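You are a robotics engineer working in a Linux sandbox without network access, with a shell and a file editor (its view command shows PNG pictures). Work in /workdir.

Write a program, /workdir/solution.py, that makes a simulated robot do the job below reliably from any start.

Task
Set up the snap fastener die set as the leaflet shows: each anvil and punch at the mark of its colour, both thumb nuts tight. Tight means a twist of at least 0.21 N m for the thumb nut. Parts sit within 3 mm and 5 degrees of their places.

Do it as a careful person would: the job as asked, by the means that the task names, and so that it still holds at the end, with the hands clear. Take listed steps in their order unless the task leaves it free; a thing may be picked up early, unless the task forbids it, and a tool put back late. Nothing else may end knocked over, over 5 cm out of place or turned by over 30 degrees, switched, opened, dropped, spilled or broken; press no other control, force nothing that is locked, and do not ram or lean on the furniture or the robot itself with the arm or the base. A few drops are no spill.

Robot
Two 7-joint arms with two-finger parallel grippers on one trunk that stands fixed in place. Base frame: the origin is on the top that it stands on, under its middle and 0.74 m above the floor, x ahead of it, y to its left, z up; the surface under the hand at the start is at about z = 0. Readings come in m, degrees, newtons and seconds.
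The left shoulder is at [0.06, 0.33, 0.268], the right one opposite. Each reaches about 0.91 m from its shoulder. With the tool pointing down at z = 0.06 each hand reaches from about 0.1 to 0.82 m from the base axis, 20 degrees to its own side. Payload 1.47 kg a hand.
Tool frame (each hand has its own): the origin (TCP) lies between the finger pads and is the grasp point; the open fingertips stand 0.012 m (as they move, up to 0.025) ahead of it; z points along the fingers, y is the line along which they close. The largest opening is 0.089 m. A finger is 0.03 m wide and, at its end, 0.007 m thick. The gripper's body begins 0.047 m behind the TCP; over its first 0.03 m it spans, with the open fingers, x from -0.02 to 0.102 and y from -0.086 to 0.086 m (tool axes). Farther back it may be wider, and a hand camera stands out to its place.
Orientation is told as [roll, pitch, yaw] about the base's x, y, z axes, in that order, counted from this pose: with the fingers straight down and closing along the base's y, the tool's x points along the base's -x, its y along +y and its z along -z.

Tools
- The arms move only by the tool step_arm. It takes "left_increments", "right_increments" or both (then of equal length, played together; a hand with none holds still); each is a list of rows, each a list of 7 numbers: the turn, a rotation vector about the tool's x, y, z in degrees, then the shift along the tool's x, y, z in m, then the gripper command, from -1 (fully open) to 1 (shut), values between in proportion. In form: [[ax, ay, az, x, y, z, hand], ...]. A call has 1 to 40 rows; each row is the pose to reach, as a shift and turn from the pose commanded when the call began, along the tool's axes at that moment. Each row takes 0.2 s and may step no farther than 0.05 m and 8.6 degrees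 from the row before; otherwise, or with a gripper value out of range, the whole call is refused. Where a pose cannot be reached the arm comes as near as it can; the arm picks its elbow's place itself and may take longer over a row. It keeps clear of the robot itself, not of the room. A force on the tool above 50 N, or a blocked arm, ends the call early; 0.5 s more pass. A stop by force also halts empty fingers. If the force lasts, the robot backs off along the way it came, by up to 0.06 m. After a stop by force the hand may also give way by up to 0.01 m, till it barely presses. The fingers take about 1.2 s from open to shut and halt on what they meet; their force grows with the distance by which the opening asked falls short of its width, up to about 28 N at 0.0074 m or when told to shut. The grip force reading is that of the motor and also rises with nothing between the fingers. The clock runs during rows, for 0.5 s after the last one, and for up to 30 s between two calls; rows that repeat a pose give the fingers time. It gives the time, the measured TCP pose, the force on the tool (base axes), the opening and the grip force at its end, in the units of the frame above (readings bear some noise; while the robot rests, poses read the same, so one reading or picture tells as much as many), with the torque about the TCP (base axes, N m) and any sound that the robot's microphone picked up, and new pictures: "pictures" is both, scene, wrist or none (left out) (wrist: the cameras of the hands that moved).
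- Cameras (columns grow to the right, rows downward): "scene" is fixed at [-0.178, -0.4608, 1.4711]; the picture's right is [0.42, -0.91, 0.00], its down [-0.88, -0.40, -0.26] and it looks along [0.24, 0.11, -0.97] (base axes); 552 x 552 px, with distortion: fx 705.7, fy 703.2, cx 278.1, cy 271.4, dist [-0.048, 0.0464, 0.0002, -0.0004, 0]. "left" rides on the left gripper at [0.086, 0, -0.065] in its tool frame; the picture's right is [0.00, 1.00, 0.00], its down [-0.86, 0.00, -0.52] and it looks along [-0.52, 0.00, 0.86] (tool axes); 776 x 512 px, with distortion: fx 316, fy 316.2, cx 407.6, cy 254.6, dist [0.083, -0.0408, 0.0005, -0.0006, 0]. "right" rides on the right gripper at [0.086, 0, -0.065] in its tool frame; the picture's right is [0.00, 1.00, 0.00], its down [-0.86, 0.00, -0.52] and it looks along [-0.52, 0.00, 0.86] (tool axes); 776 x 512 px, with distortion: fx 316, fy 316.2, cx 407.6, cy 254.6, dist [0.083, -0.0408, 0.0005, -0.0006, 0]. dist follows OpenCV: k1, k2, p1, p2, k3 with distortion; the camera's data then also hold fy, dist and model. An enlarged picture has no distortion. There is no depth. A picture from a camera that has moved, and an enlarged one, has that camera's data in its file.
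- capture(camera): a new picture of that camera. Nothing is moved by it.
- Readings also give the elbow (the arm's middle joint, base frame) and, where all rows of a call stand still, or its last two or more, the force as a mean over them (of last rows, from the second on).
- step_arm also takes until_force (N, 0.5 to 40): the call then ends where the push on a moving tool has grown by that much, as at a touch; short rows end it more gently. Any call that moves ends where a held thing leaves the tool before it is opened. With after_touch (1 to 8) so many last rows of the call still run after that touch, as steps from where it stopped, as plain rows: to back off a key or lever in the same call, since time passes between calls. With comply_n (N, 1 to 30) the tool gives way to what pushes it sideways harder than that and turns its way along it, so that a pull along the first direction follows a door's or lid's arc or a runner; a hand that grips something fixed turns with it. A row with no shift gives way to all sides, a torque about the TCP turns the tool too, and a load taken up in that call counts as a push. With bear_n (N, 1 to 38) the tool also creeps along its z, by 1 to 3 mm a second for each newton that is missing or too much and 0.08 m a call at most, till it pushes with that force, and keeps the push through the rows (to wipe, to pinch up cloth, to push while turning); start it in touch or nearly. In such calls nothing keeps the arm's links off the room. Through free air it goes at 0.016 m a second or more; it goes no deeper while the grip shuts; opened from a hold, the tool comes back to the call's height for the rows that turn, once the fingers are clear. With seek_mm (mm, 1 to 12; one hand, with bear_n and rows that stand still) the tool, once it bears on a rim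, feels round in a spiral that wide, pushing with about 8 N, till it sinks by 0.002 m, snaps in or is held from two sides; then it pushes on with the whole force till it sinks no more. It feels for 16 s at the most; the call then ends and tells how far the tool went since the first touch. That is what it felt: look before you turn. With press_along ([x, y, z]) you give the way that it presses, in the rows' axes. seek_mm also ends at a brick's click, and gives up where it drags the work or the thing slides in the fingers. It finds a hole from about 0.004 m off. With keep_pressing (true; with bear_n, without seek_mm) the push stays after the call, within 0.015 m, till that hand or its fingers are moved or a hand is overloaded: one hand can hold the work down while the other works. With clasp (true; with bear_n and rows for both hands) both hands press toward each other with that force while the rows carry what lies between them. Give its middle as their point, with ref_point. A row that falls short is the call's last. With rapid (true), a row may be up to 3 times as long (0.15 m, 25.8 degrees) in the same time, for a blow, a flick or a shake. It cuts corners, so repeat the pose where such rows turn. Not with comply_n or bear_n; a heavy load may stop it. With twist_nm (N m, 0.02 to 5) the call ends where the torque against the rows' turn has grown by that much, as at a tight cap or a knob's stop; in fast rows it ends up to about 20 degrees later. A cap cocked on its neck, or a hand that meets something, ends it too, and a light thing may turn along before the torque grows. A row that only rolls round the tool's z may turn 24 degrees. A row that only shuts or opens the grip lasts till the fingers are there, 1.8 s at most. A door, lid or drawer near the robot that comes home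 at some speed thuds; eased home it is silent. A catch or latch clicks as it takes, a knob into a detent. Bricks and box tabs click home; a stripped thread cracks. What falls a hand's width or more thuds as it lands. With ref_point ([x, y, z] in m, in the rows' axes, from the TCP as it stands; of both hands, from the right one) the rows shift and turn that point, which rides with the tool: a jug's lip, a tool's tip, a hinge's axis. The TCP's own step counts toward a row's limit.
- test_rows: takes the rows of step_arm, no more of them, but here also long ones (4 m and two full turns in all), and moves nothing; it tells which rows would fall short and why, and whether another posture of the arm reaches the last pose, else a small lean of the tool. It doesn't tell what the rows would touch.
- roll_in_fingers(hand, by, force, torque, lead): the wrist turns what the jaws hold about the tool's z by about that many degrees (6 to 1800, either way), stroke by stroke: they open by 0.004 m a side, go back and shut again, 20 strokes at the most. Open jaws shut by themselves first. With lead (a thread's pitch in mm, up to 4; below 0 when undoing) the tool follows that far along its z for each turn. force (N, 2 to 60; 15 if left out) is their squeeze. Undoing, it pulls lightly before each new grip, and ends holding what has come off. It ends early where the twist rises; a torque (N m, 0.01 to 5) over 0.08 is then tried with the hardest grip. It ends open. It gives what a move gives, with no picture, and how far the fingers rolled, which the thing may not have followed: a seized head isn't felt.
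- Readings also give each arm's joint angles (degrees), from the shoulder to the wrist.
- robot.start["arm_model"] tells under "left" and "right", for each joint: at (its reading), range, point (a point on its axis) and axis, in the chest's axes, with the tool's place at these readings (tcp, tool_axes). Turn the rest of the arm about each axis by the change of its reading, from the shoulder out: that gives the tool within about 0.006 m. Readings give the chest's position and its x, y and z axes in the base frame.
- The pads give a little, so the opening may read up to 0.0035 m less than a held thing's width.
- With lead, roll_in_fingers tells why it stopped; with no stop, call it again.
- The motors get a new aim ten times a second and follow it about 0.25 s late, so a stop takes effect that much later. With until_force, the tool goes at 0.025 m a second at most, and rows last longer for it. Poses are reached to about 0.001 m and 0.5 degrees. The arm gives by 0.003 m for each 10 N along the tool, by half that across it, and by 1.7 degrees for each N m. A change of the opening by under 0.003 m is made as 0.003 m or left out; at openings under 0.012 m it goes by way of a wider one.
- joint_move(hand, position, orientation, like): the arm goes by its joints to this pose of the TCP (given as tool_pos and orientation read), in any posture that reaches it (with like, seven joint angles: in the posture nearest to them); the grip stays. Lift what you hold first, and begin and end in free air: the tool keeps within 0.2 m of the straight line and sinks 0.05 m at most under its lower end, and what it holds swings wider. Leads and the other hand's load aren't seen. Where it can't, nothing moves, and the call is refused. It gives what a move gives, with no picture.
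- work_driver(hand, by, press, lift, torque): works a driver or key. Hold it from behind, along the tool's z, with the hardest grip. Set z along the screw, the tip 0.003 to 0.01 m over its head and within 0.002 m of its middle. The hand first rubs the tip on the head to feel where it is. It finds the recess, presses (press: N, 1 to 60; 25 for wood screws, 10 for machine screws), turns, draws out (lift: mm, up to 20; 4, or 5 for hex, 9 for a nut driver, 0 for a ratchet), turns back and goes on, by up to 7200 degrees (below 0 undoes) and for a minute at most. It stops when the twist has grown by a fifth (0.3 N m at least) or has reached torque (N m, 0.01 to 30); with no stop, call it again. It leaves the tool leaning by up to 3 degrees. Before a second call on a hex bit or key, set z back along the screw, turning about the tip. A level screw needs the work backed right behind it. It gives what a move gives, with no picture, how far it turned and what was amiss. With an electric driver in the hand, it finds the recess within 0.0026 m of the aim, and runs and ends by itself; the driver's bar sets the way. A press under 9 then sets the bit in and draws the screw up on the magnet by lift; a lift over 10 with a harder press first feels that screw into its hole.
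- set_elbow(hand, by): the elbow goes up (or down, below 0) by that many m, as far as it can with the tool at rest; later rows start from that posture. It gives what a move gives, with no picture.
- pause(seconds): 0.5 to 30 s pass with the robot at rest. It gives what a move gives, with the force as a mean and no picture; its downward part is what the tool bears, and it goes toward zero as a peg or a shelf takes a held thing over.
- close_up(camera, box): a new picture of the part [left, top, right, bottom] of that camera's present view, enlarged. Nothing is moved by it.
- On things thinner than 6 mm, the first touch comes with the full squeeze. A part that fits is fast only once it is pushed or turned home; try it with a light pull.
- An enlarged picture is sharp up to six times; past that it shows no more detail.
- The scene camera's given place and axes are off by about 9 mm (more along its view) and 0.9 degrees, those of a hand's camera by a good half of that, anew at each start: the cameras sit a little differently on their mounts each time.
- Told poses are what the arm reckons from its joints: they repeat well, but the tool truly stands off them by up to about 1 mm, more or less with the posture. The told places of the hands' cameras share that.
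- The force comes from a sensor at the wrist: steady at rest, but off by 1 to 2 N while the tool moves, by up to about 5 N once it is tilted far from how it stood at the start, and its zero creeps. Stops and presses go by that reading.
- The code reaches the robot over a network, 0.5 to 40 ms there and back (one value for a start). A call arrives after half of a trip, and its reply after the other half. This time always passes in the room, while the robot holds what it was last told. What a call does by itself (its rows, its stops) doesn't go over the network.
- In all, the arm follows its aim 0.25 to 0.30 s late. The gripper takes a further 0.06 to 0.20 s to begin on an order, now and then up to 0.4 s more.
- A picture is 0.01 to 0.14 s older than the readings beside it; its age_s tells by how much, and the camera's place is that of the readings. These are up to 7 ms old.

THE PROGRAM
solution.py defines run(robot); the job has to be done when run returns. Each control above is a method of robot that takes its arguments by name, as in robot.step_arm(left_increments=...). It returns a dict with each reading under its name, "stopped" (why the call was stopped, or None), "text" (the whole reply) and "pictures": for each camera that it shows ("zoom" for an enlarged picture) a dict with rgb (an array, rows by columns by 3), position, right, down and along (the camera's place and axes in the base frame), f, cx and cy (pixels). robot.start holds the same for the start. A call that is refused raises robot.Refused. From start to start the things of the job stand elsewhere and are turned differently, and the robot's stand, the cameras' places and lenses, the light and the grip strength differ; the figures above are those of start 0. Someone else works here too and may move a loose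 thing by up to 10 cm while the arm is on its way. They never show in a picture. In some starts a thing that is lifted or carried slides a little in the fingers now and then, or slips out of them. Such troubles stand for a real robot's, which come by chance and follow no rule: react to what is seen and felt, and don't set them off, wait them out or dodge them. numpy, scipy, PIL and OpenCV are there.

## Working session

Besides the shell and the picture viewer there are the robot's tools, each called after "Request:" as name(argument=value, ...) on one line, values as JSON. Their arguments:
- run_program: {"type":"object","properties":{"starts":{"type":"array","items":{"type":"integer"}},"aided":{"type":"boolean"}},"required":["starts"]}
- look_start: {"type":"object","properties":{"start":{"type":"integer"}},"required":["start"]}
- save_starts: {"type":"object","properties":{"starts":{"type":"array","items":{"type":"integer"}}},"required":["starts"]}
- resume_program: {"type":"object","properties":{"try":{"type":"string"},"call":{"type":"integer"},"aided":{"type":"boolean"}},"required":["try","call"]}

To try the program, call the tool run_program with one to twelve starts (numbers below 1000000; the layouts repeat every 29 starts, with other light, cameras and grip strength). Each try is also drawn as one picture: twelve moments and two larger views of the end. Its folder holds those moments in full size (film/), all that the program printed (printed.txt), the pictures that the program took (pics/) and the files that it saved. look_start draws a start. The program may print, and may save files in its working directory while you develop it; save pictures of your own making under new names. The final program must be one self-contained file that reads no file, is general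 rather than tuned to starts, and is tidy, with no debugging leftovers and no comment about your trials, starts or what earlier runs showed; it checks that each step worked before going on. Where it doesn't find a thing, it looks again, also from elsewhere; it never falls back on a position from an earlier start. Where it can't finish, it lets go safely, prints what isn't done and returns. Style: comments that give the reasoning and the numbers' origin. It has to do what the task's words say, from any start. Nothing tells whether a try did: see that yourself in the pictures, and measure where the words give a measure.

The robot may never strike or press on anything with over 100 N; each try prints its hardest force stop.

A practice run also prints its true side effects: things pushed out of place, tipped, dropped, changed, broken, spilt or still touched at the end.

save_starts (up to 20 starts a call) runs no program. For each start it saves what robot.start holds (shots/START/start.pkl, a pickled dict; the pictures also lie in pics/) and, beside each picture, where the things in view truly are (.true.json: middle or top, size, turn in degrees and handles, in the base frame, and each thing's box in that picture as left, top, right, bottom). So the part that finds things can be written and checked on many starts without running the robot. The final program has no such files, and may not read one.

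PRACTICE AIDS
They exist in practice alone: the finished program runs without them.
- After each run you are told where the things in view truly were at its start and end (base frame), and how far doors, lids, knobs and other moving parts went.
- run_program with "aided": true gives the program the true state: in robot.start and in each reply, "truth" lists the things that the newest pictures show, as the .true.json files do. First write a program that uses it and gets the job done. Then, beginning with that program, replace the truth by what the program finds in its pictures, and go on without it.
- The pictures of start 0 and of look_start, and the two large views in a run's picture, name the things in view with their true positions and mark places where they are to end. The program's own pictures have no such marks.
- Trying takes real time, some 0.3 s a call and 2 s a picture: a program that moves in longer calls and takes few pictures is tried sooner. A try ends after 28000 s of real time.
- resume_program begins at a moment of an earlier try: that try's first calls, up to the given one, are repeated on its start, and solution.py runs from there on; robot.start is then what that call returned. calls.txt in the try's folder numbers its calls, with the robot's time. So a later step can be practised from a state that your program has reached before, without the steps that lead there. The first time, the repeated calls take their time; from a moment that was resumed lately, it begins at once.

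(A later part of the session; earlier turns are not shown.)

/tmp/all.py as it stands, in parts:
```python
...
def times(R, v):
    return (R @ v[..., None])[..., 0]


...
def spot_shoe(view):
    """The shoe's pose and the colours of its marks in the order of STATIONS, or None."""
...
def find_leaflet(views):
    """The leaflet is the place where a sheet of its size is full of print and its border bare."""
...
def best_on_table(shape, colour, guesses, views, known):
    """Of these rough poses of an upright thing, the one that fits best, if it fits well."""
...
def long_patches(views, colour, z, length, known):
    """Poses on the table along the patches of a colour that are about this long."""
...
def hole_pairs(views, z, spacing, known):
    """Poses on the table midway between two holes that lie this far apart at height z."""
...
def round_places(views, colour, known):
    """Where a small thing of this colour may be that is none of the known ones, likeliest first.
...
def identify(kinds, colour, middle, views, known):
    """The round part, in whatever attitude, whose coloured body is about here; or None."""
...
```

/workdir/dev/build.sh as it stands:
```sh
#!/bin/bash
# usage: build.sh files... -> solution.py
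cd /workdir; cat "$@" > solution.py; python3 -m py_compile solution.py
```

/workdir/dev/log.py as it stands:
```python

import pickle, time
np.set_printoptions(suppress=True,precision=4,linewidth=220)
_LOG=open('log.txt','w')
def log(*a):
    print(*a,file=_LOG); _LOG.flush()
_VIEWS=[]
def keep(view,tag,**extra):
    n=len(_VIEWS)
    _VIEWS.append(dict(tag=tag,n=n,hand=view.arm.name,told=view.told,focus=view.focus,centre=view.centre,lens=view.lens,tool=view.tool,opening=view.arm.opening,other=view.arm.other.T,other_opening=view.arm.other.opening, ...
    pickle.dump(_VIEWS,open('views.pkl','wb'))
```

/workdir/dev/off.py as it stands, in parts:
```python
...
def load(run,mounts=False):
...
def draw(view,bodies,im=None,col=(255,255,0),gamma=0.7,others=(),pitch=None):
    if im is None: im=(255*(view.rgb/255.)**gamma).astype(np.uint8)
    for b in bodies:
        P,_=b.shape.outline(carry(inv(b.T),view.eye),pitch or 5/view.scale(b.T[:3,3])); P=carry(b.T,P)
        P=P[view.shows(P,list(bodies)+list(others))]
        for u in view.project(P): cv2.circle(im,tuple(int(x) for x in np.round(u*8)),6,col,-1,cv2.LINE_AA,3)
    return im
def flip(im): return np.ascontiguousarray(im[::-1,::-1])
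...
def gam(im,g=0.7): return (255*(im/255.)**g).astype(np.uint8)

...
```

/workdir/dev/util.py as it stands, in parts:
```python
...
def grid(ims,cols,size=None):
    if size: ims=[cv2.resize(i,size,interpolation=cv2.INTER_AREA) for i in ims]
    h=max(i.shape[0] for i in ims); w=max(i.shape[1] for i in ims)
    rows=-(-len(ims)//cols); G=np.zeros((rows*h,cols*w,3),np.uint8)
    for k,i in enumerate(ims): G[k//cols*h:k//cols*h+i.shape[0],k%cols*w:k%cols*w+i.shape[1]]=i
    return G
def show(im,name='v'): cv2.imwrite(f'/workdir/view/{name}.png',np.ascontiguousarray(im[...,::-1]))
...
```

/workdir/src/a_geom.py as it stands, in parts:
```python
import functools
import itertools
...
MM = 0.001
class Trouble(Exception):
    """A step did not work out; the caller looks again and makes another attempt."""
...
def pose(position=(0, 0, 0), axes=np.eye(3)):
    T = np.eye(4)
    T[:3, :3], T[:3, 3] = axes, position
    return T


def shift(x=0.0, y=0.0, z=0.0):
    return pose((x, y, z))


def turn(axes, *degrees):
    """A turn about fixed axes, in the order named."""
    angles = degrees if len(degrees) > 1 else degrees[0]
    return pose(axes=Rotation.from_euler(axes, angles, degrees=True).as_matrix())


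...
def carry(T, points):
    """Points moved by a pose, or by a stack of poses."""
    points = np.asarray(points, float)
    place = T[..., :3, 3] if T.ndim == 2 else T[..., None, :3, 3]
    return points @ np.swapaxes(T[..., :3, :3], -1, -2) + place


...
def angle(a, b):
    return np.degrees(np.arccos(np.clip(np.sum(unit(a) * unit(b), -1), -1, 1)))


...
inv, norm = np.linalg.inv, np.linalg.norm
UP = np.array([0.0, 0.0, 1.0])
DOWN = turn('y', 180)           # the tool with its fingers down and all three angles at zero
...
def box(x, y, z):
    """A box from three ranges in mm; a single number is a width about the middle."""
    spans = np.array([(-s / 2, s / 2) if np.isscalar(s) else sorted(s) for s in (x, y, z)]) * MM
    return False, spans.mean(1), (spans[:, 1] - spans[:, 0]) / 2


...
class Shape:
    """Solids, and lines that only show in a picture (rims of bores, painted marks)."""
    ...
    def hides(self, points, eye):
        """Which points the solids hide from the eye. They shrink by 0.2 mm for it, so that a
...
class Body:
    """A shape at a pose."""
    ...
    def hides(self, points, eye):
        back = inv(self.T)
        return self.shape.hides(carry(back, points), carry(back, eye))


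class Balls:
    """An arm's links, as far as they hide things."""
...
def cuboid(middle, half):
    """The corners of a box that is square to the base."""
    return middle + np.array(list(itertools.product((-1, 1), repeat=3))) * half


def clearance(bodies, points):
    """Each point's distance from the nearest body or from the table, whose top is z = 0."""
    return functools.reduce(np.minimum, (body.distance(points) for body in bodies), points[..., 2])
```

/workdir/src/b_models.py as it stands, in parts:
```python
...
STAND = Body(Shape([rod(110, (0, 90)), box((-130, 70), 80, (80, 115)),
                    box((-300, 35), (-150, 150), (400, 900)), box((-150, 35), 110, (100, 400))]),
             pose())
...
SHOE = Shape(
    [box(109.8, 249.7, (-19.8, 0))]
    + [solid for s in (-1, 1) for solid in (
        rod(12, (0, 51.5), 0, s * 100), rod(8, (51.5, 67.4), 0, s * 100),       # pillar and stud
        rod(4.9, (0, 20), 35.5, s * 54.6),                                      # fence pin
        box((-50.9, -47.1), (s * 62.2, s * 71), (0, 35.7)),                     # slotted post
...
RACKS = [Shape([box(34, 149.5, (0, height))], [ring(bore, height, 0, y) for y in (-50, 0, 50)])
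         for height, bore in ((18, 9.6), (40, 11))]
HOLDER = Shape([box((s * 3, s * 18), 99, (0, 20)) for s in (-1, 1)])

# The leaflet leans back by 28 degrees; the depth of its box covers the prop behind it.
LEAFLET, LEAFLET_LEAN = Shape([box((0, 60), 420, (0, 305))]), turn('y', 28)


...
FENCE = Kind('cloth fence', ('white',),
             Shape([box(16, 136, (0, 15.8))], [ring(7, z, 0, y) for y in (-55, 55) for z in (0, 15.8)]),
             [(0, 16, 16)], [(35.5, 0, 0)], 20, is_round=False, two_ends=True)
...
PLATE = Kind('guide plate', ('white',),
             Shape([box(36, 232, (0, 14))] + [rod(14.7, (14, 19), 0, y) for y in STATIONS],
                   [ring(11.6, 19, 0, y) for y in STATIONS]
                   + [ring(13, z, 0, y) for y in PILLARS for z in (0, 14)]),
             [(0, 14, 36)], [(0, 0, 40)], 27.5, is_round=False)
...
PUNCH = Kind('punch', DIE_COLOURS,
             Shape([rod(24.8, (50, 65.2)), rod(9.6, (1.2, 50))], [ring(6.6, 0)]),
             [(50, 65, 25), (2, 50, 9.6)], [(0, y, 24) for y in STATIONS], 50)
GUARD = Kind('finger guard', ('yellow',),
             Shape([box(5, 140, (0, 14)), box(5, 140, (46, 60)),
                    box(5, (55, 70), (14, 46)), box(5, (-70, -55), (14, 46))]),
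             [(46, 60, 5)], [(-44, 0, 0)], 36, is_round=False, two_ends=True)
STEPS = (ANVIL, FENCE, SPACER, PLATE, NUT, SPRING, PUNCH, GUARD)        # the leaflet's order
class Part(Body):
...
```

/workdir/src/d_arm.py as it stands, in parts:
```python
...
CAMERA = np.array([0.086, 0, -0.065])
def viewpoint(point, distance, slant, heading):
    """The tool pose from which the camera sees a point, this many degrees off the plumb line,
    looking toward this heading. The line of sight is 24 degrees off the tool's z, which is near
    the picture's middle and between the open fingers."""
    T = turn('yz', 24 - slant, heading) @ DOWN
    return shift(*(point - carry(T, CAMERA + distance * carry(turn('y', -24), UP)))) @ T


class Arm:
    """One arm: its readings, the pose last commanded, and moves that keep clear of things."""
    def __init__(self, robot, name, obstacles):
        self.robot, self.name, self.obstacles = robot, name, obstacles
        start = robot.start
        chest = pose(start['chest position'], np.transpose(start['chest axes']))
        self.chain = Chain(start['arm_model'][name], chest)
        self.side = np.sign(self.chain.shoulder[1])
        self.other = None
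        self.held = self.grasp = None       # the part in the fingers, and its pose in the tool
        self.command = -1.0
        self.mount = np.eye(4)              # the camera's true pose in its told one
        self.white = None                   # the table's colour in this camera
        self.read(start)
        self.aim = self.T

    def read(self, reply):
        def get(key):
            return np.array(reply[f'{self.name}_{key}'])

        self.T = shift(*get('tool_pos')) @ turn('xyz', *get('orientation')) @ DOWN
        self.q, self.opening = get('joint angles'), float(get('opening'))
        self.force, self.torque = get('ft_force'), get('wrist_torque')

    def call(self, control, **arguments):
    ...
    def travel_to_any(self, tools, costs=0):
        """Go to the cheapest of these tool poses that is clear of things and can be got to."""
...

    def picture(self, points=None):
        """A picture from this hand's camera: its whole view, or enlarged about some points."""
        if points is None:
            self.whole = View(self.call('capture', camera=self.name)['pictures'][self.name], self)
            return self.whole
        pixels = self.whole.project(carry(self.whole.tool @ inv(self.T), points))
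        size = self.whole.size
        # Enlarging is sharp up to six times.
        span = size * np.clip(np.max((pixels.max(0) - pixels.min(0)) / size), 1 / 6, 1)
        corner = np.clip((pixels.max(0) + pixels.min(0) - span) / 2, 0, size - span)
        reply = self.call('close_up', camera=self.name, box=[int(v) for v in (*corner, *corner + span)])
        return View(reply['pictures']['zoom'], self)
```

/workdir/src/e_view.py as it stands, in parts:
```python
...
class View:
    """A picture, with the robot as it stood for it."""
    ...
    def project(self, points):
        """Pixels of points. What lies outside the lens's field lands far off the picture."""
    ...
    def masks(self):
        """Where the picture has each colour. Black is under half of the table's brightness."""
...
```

```bash
cd /workdir; python3 - <<'E'
s=open('/workdir/src/b_models.py').read()
s=s.replace('''# The leaflet leans back by 28 degrees; the depth of its box covers the prop behind it.
LEAFLET, LEAFLET_LEAN = Shape([box((0, 60), 420, (0, 305))]), turn('y', 28)
''','''# The leaflet leans back by 28 degrees. Its box covers the prop behind it, and in front the 8 mm
# by which a fit may take the printed frame for the sheet's edge. The wall begins behind the prop.
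LEAFLET, LEAFLET_LEAN = Shape([box((-8, 60), 420, (0, 305))]), turn('y', 28)
WALL = Shape([box((190, 400), 3000, (0, 1500))])
# Till the table has been surveyed, anything may be as high as a standing punch, and the far
# side of the table as high as the leaflet.
UNSEEN = Body(Shape([box((0, 800), 2000, (0, 85)), box((520, 800), 2000, (0, 280)),
                     box((650, 800), 2000, (0, 900))]), pose())
''')
open('/workdir/src/b_models.py','w').write(s)
s=open('/workdir/src/d_arm.py').read()
a=s.index("    def picture(")
s=s[:a]+'''    def picture(self, points=None):
        """A picture from this hand's camera: its whole view, or enlarged about some points."""
        if points is None:
            picture = self.call('capture', camera=self.name)['pictures'][self.name]
            if self.white is None:
                self.white = np.median(picture['rgb'].reshape(-1, 3), 0).astype(np.float32)
            self.whole = View(picture, self)
            keep(self.whole, 'whole')  # DEV
            return self.whole
        pixels = self.whole.project(carry(self.whole.tool @ inv(self.T), points))
        size = self.whole.size
        # Enlarging is sharp up to six times.
        span = size * np.clip(np.max((pixels.max(0) - pixels.min(0)) / size), 1 / 6, 1)
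        corner = np.clip((pixels.max(0) + pixels.min(0) - span) / 2, 0, size - span)
        reply = self.call('close_up', camera=self.name, box=[int(v) for v in (*corner, *corner + span)])
        keep(View(reply['pictures']['zoom'], self), 'zoom')  # DEV
        return View(reply['pictures']['zoom'], self)
'''
open('/workdir/src/d_arm.py','w').write(s)
s=open('/workdir/dev/log.py').read()
s=s.replace("    print(*a,file=_LOG)","    print(f'[{time.time()-_T0:4.0f}s #{len(_VIEWS)}]',*a,file=_LOG)").replace("_VIEWS=[]","_VIEWS=[]; _T0=time.time()")
open('/workdir/dev/log.py','w').write(s)
E
cat > src/h_bench.py <<'E'


# ---------------------------------------------------------------------------------------------
# The bench: what is known of the table, and the looks that keep it up to date.
# ---------------------------------------------------------------------------------------------

HEADINGS = np.arange(-180, 180, 20)


class Bench:
    def __init__(self, robot):
        self.fixtures, self.parts = [STAND, UNSEEN], []
        self.shoe = self.marks = None
        self.arms = [Arm(robot, name, self.obstacles) for name in ('left', 'right')]
        self.arms[0].other, self.arms[1].other = self.arms[::-1]
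        self.chance = np.random.default_rng(0)

    def obstacles(self, *but):
        held = [arm.held for arm in self.arms]
        return self.fixtures + [part for part in self.parts if part not in held and part not in but]

    def park(self, arm):
        """Out to its own side and high above the table, where it hides and hinders nothing."""
        place = np.array([0.16, 0.62 * arm.side, 0.33])
        if norm(arm.T[:3, 3] - place) > 0.01:
            arm.travel_to_any([shift(*place) @ turn('z', -yaw * arm.side) @ DOWN for yaw in (120, 150)])

    def use(self, arm):
        """Clear the way for one arm. The two reckon the shoe's place up to 1.5 mm apart."""
        self.park(arm.other)
        if arm.shoe is not None:
            self.shoe.T = arm.shoe
        return arm

    def arms_for(self, point):
        """Both arms, the one better placed for this point first. Right beside its own base an
        arm is cramped, and a parked one is woken only for a real gain."""
        def cost(arm):
            distance = norm((point - arm.chain.shoulder)[:2])
            return max(distance, 0.6 - 2 * distance) + 0.12 * (arm.T[1, 3] * arm.side > 0.6)

        return sorted(self.arms, key=cost)

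    def overview(self, arm, x, y):
        """A whole picture from 0.42 m above a point, the fingers toward the far side if it may be."""
        self.use(arm).travel_to_any([viewpoint(np.array([x, y, 0]), 0.42, 8, h) for h in HEADINGS],
                                    np.abs(HEADINGS))
        return arm.picture()

    def overviews(self, places):
        """Overviews of those places (x, y) that an arm can get above."""
        views = []
        for x, y in places:
            for arm in self.arms_for(np.array([x + 0.15, y, 0])):
                with contextlib.suppress(Trouble):
                    views.append(self.overview(arm, x, y))
                    break
        return views

    def calibrate(self, arm):
        """Find the shoe, and look at it from all sides to learn where this hand's camera sits."""
        views, found = [], None
        for y in (self.shoe.T[1, 3] if self.shoe else 0, -0.15, 0.15, -0.3, 0.3):
            views.append(self.overview(arm, 0.25, y))
            if found := spot_shoe(views[-1]):
                break
        if not found:
            raise Trouble('the shoe is not to be seen')
        middle, sightings = found[0][:3, 3], []
        aside = np.arange(-45, 46, 15)
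        for heading, slant in ((0, 20), (90, 35), (180, 20), (270, 35), (45, 15), (315, 15), (135, 15)):
            with contextlib.suppress(Trouble):
                arm.travel_to_any([viewpoint(middle, 0.3, slant, heading + h) for h in aside], 2 * abs(aside))
                view = arm.picture(cuboid(middle, (0.075, 0.15, 0.01)))
                if found := spot_shoe(view):
                    sightings.append((view, inv(view.T) @ found[0]))
                    self.marks = found[1]
            if len(sightings) >= 4:
                arm.shoe, misfit = calibrate(arm, sightings)
                log(arm.name, 'shoe', arm.shoe[:3, 3], 'misfit', misfit, self.marks)  # DEV
                if misfit < 1.5 * MM:
                    self.shoe = self.shoe or Body(SHOE, arm.shoe)
                    return views
        raise Trouble(f'the {arm.name} camera could not be calibrated')

    def survey_places(self, scatter=0.0):
        """Places from which the table is seen to 0.6 m either side of the shoe, left side first."""
        places = [(0.42, 0.08), (0.42, 0.33), (0.2, 0.33), (0.2, -0.2), (0.2, -0.42), (0.42, -0.42),
                  (0.42, -0.17)]
        return places + self.chance.uniform(-scatter, scatter, (7, 2)) + (0, self.shoe.T[1, 3])

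    def survey(self):
        """Calibrate both cameras and find everything on the table."""
        left, right = self.arms
        with contextlib.suppress(Trouble):
            self.park(right)
        views = self.calibrate(left) + self.overviews(self.survey_places()[:3])
        views += self.calibrate(right) + self.overviews(self.survey_places()[3:])
        while not (leaflet := find_leaflet(views)):
            if len(views) > 25:
                raise Trouble('the leaflet is not to be seen')
            views += self.overviews(self.survey_places(0.08))
        self.fixtures = [STAND, self.shoe, leaflet, Body(WALL, shift(leaflet.T[0, 3]))]
        for shape in (RACKS[1], RACKS[0], HOLDER):
            guesses = long_patches(views, 'wood', 0.85 * shape.high[2], 2 * shape.high[1], [leaflet])
            T = best_on_table(shape, 'wood', guesses, views, self.fixtures)
            self.fixtures += [] if T is None else [Body(shape, T)]
        self.find_missing(views)

    def look_closely(self, middle, points, arm=None):
        """Two enlarged pictures of these points, from directions 45 degrees or more apart."""
        failure = None
        for arm in [arm] if arm else self.arms_for(middle):
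            tools = np.array([viewpoint(middle, 0.24 + 0.4 * np.ptp(points, axis=0).max(), slant, heading)
                              for slant in (15, 30, 45) for heading in HEADINGS])
            eyes = carry(tools, [CAMERA])[:, 0]
            screens = [body for body in self.obstacles() if body.distance(middle[None]) > 3 * MM]
            screens.append(Balls(*(array[arm.chain.link < 2] for array in (arm.chain.middles, arm.chain.radii))))
            targets = points[clearance(screens[:-1], points) > 0]
            costs = np.array([600 * np.any([body.hides(targets, eye) for body in screens], 0).mean()
                              for eye in eyes])
            try:
                self.use(arm).travel_to_any(tools, costs + 60 * (angle(eyes - middle, UP) < 20))
                first = arm.picture(points)
                apart = angle(eyes - middle, first.eye - middle) > 45
                arm.travel_to_any(tools[apart], costs[apart])
                return [first, arm.picture(points)]
            except Trouble as trouble:
                failure = trouble
        raise failure

    def missing(self, colour):
        """The kinds of which a part of this colour is unaccounted for."""
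        return [kind for kind in STEPS if colour in kind.colours
                and sum(part.kind is kind and part.colour == colour for part in self.parts)
                < len(kind.seats) // len(kind.colours)]

    def find_bars(self, views):
        known = self.obstacles()
        for kind, colour, guesses in (
                (GUARD, 'yellow', (T @ shift(z=5 * MM) for T in long_patches(views, 'yellow', 0.045, 0.14, known))),
                (PLATE, 'white', hole_pairs(views, 0.014, 0.2, known)),
                (FENCE, 'white', hole_pairs(views, 0.016, 0.11, known))):
            if kind in self.missing(colour):
                T = best_on_table(kind.shape, colour, guesses, views, self.obstacles())
                self.parts += [] if T is None else [Part(kind, colour, T)]

    def examine(self, colour, place):
        """Look closely at a place where a round part of this colour may be, and note it if so."""
        kinds = [kind for kind in self.missing(colour) if kind.is_round]
        if not kinds or clearance(self.obstacles(), place[None]) < 3 * MM:
            return
        reach = 0.045 if PUNCH in kinds else 0.025
        views = self.look_closely(place, cuboid(place + 0.01 * UP, (reach, reach, 0.02)))
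        known = self.obstacles()
        nearer = [p for p in round_places(views, colour, known) if norm(p - place) < 0.03]
        part = identify(kinds, colour, (nearer + [place])[0], views, known)
        log('examine', colour, place, nearer, part)  # DEV
        self.parts += [part] if part else []

    def find_missing(self, views):
        """Look for the parts that are unaccounted for, where these pictures hint at them."""
        self.find_bars(views)
        colours = ('red', 'green', 'blue', 'yellow', 'orange', 'black')
        hints = {colour: round_places(views, colour, self.obstacles())[:6]
                 for colour in colours if self.missing(colour)}
        # In each round, as many of the likeliest places as parts are lacking, from left to right.
        while due := [(colour, hints[colour].pop(0)) for colour in hints
                      for _ in range(self.lacking(colour)) if hints[colour]]:
            for colour, place in sorted(due, key=lambda hint: hint[1][1], reverse=bool(self.arms[0].T[1, 3] < 0.6)):
                with contextlib.suppress(Trouble):
                    self.examine(colour, place)

    def lacking(self, colour):
        kinds = [kind for kind in self.missing(colour) if kind.is_round]
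        return (sum(len(kind.seats) // len(kind.colours) for kind in kinds)
                - sum(part.kind in kinds and part.colour == colour for part in self.parts))
E
python3 - <<'E'
s=open('/workdir/src/a_geom.py').read()
s=s.replace("import functools","import contextlib\nimport functools")
open('/workdir/src/a_geom.py','w').write(s)
s=open('/workdir/src/d_arm.py').read()
s=s.replace("        self.white = None ","        self.shoe = None                    # the shoe's pose as this arm reckons it\n        self.white = None ")
open('/workdir/src/d_arm.py','w').write(s)
E
cat > dev/run_see.py <<'E'

def run(robot):
    b=Bench(robot); b.survey()
    allt=json.load(open('/workdir/allt.json')) if False else None
    pickle.dump(dict(parts=[(p.kind.name,p.colour,p.T) for p in b.parts],fixtures=[f.T for f in b.fixtures],q=[a.q for a in b.arms],T=[a.T for a in b.arms],marks=b.marks),open('world.pkl','wb'))
    for p in b.parts: log(p,carry(p.T,(p.shape.low+p.shape.high)/2),angle(p.T[:3,2],UP))
E
dev/build.sh src/*.py dev/log.py dev/run_see.py
```

```text
(no output)
```

Request:
run_program(starts=[9], aided=true)

```text
start 9: the program ran to its end; ended at 171 s after 103 calls; force stops 0; side effects: none; picture: runs/011_start9/film.png
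truly, at the start (base frame, m): anvil middle [0.139, 0.071, 0.013], turned 12.0 degrees; punch middle [0.425, 0.019, 0.01], turned 100.0 degrees; urethane spring middle [0.252, -0.381, 0.01], turned 64.0 degrees; anvil middle [0.313, 0.052, 0.013], turned -161.0 degrees; punch middle [0.367, 0.206, 0.01], turned 16.0 degrees; urethane spring middle [0.142, -0.409, 0.01], turned 176.0 degrees; anvil middle [0.275, 0.26, 0.011], turned 161.0 degrees; punch middle [0.335, 0.16, 0.038], turned -90.0 degrees; urethane spring middle [0.547, -0.339, 0.01], turned 31.0 degrees; cloth fence middle [0.47, 0.154, 0.008], turned 87.0 degrees; guide plate middle [0.379, -0.288, 0.01], turned -110.0 degrees; pillar spacer middle [0.184, -0.286, 0.02], turned -126.0 degrees; pillar spacer middle [0.45, -0.08, 0.02], turned -47.0 degrees; finger guard middle [0.425, 0.24, 0.035], turned -90.0 degrees; thumb nut middle [0.2, -0.428, 0.009], turned 111.0 degrees; thumb nut middle [0.384, -0.462, 0.009], turned -146.0 degrees
truly, at the end (base frame, m): anvil middle [0.139, 0.071, 0.013], turned 12.0 degrees; punch middle [0.425, 0.019, 0.01], turned 100.0 degrees; urethane spring middle [0.252, -0.381, 0.01], turned 64.0 degrees; anvil middle [0.313, 0.052, 0.013], turned -161.0 degrees; punch middle [0.367, 0.206, 0.01], turned 16.0 degrees; urethane spring middle [0.142, -0.409, 0.01], turned 176.0 degrees; anvil middle [0.275, 0.26, 0.011], turned 161.0 degrees; punch middle [0.335, 0.16, 0.038], turned -90.0 degrees; urethane spring middle [0.547, -0.339, 0.01], turned 31.0 degrees; cloth fence middle [0.47, 0.154, 0.008], turned 87.0 degrees; guide plate middle [0.379, -0.288, 0.01], turned -110.0 degrees; pillar spacer middle [0.184, -0.286, 0.02], turned -126.0 degrees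; pillar spacer middle [0.45, -0.08, 0.02], turned -47.0 degrees; finger guard middle [0.425, 0.24, 0.035], turned -90.0 degrees; thumb nut middle [0.2, -0.428, 0.009], turned 111.0 degrees; thumb nut middle [0.384, -0.462, 0.009], turned -146.0 degrees
```

```bash
cd /workdir; cat runs/011_start*/log.txt
```

```text
[  15s #5] left shoe [ 0.2953 -0.1089  0.0194] misfit 0.0006862737527965866 ['green', 'blue', 'red']
[  40s #13] right shoe [ 0.2951 -0.1103  0.0195] misfit 0.000705368593450495 ['green', 'blue', 'red']
[  52s #17]    on table wood 0.87 17
[  54s #17]    on table wood 0.93 10
[  56s #17]    on table wood 0.56 11
[  58s #17]    on table yellow 0.74 3
[  63s #17]    on table white 0.8 23
[  65s #17]    on table white 0.83 17
[  80s #19]    identify yellow [('thumb nut', 0.8, 1), ('thumb nut', 0.79, 1), ('thumb nut', 0.79, 1), ('thumb nut', 0.78, 1), ('thumb nut', 0.78, 1), ('thumb nut', 0.77, 1)]
[  80s #19] examine yellow [ 0.3837 -0.462   0.008 ] [array([ 0.3821, -0.466 ,  0.006 ])] yellow thumb nut
[  86s #21]    identify yellow [('thumb nut', 0.84, 1), ('thumb nut', 0.83, 1), ('thumb nut', 0.82, 1), ('thumb nut', 0.82, 1), ('thumb nut', 0.82, 1), ('thumb nut', 0.81, 1)]
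[  86s #21] examine yellow [ 0.2004 -0.4268  0.012 ] [array([ 0.1996, -0.4281,  0.01  ])] yellow thumb nut
[  92s #23]    identify orange [('urethane spring', 0.75, 0), ('urethane spring', 0.75, 0), ('urethane spring', 0.74, 0), ('urethane spring', 0.74, 0), ('urethane spring', 0.73, 0), ('urethane spring', 0.5, 90)]
[  92s #23] examine orange [ 0.1422 -0.4076  0.01  ] [array([ 0.1415, -0.4096,  0.01  ])] orange urethane spring
[  97s #25]    identify orange [('urethane spring', 0.8, 1), ('urethane spring', 0.79, 0), ('urethane spring', 0.79, 1), ('urethane spring', 0.79, 0), ('urethane spring', 0.79, 0), ('urethane spring', 0.78, 0)]
[  97s #25] examine orange [ 0.2495 -0.3823  0.012 ] [array([ 0.2517, -0.3822,  0.01  ])] orange urethane spring
[ 102s #27]    identify orange [('urethane spring', 0.66, 2), ('urethane spring', 0.65, 1), ('urethane spring', 0.65, 2), ('urethane spring', 0.65, 2), ('urethane spring', 0.49, 34), ('urethane spring', 0.49, 33)]
[ 102s #27] examine orange [ 0.5466 -0.3402  0.008 ] [array([ 0.5465, -0.3389,  0.01  ])] orange urethane spring
[ 107s #29]    identify black [('pillar spacer', 0.81, 0), ('pillar spacer', 0.8, 0), ('pillar spacer', 0.8, 0), ('pillar spacer', 0.53, 8), ('pillar spacer', 0.52, 7), ('pillar spacer', 0.51, 10)]
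[ 107s #29] examine black [ 0.1858 -0.2856  0.004 ] [array([ 0.1843, -0.2859,  0.022 ])] black pillar spacer
[ 113s #31]    identify black [('pillar spacer', 0.52, 1), ('pillar spacer', 0.52, 92), ('pillar spacer', 0.49, 88), ('pillar spacer', 0.47, 39), ('pillar spacer', 0.47, 29), ('pillar spacer', 0.43, 33)]
[ 113s #31] examine black [ 0.4501 -0.0803  0.02  ] [array([ 0.4596, -0.0843,  0.012 ])] black pillar spacer
[ 120s #33]    identify red [('punch', 0.8, 81), ('punch', 0.79, 81), ('punch', 0.65, 79), ('punch', 0.47, 101), ('anvil', 0.37, 41), ('anvil', 0.37, 71)]
[ 120s #33] examine red [0.4499 0.0238 0.014 ] [array([0.4492, 0.024 , 0.014 ])] red punch
[ 128s #35]    identify blue [('anvil', 0.69, 1), ('anvil', 0.67, 1), ('anvil', 0.66, 179), ('anvil', 0.64, 179), ('anvil', 0.63, 2), ('anvil', 0.62, 179)]
[ 128s #35] examine blue [0.3129 0.0521 0.022 ] [array([0.3142, 0.0502, 0.018 ])] blue anvil
[ 140s #37]    identify red [('anvil', 0.95, 0), ('anvil', 0.94, 0), ('anvil', 0.94, 0), ('anvil', 0.94, 0), ('anvil', 0.94, 0), ('anvil', 0.64, 180)]
[ 140s #37] examine red [0.1404 0.0724 0.004 ] [array([0.1392, 0.0718, 0.016 ])] red anvil
[ 148s #39]    identify green [('punch', 0.98, 2), ('punch', 0.96, 2), ('punch', 0.96, 2), ('punch', 0.96, 2), ('punch', 0.96, 2), ('punch', 0.95, 2)]
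[ 148s #39] examine green [0.3351 0.1603 0.062 ] [array([0.3361, 0.1599, 0.064 ])] green punch
[ 156s #41]    identify blue [('punch', 0.79, 80), ('punch', 0.7, 84), ('punch', 0.55, 83), ('punch', 0.48, 77), ('punch', 0.47, 99), ('punch', 0.43, 102)]
[ 156s #41] examine blue [0.3756 0.1839 0.016 ] [array([0.3728, 0.1841, 0.014 ])] blue punch
[ 164s #43]    identify green [('anvil', 0.67, 90), ('anvil', 0.66, 90), ('anvil', 0.63, 90), ('anvil', 0.56, 90), ('anvil', 0.56, 90), ('anvil', 0.54, 90)]
[ 164s #43] examine green [0.2771 0.2665 0.014 ] [array([0.2762, 0.2645, 0.01  ])] green anvil
[ 164s #43] yellow finger guard [0.4243 0.2339 0.0354] 0.0
[ 164s #43] white guide plate [ 0.38   -0.2882  0.0086] 0.0
[ 164s #43] white cloth fence [0.4688 0.1546 0.0077] 0.0
[ 164s #43] yellow thumb nut [ 0.384  -0.4625  0.0077] 0.7354743787127266
[ 164s #43] yellow thumb nut [ 0.2002 -0.428   0.0082] 1.2496374664112684
[ 164s #43] orange urethane spring [ 0.1417 -0.4098  0.0094] 0.31278599622985237
[ 164s #43] orange urethane spring [ 0.2517 -0.3819  0.0092] 0.5009641537495282
[ 164s #43] orange urethane spring [ 0.5465 -0.3392  0.0097] 1.6103575543531155
[ 164s #43] black pillar spacer [ 0.1847 -0.2861  0.0204] 0.3022308223233588
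[ 164s #43] black pillar spacer [ 0.4583 -0.0839  0.0128] 0.8441753230891825
[ 164s #43] red punch [0.4249 0.019  0.0093] 80.91861194850055
[ 164s #43] blue anvil [0.3135 0.0513 0.013 ] 0.5989508627736421
[ 164s #43] red anvil [0.1394 0.0722 0.0134] 0.2215602393828757
[ 164s #43] green punch [0.336  0.1601 0.0378] 1.8267200617771435
[ 164s #43] blue punch [0.3661 0.2082 0.0087] 80.3008847098915
[ 164s #43] green anvil [0.2751 0.2612 0.0104] 89.77730052688119
```

```bash
cd /workdir/dev; cat >> off.py <<'E'
def load3(run):
    views,arms=load(run,True); return views
def world(run):
    w=pickle.load(open('/workdir/runs/'+run+'/world.pkl','rb'))
    K={k.name:k for k in STEPS}
    parts=[Part(K[n],c,T) for n,c,T in w['parts']]
    sh=[STAND.shape,SHOE,LEAFLET,WALL,RACKS[1],RACKS[0],HOLDER]
    return [Body(s,T) for s,T in zip(sh,w['fixtures'])],parts,w
def tint(v,c): 
    im=gam(v.rgb); m=v.masks[c]>0; im[m]=im[m]//2+np.array([0,100,100],np.uint8); return im
E
cat > t11.py <<'E'
from off import *
V=load3('011_start9'); F,P,w=world('011_start9')
ims=[flip(draw(V[i],P,im=tint(V[i],c),others=F)) for i,c in((29,'black'),(30,'black'),(33,'blue'),(34,'blue'),(41,'green'),(42,'green'))]
ims+=[flip(draw(V[i],P+F[1:3]+F[4:],im=tint(V[i],'wood'))) for i in(5,6,7)]
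show(grid(ims,3,(620,409)))
E
python3 t11.py
```

```text
(no output)
```

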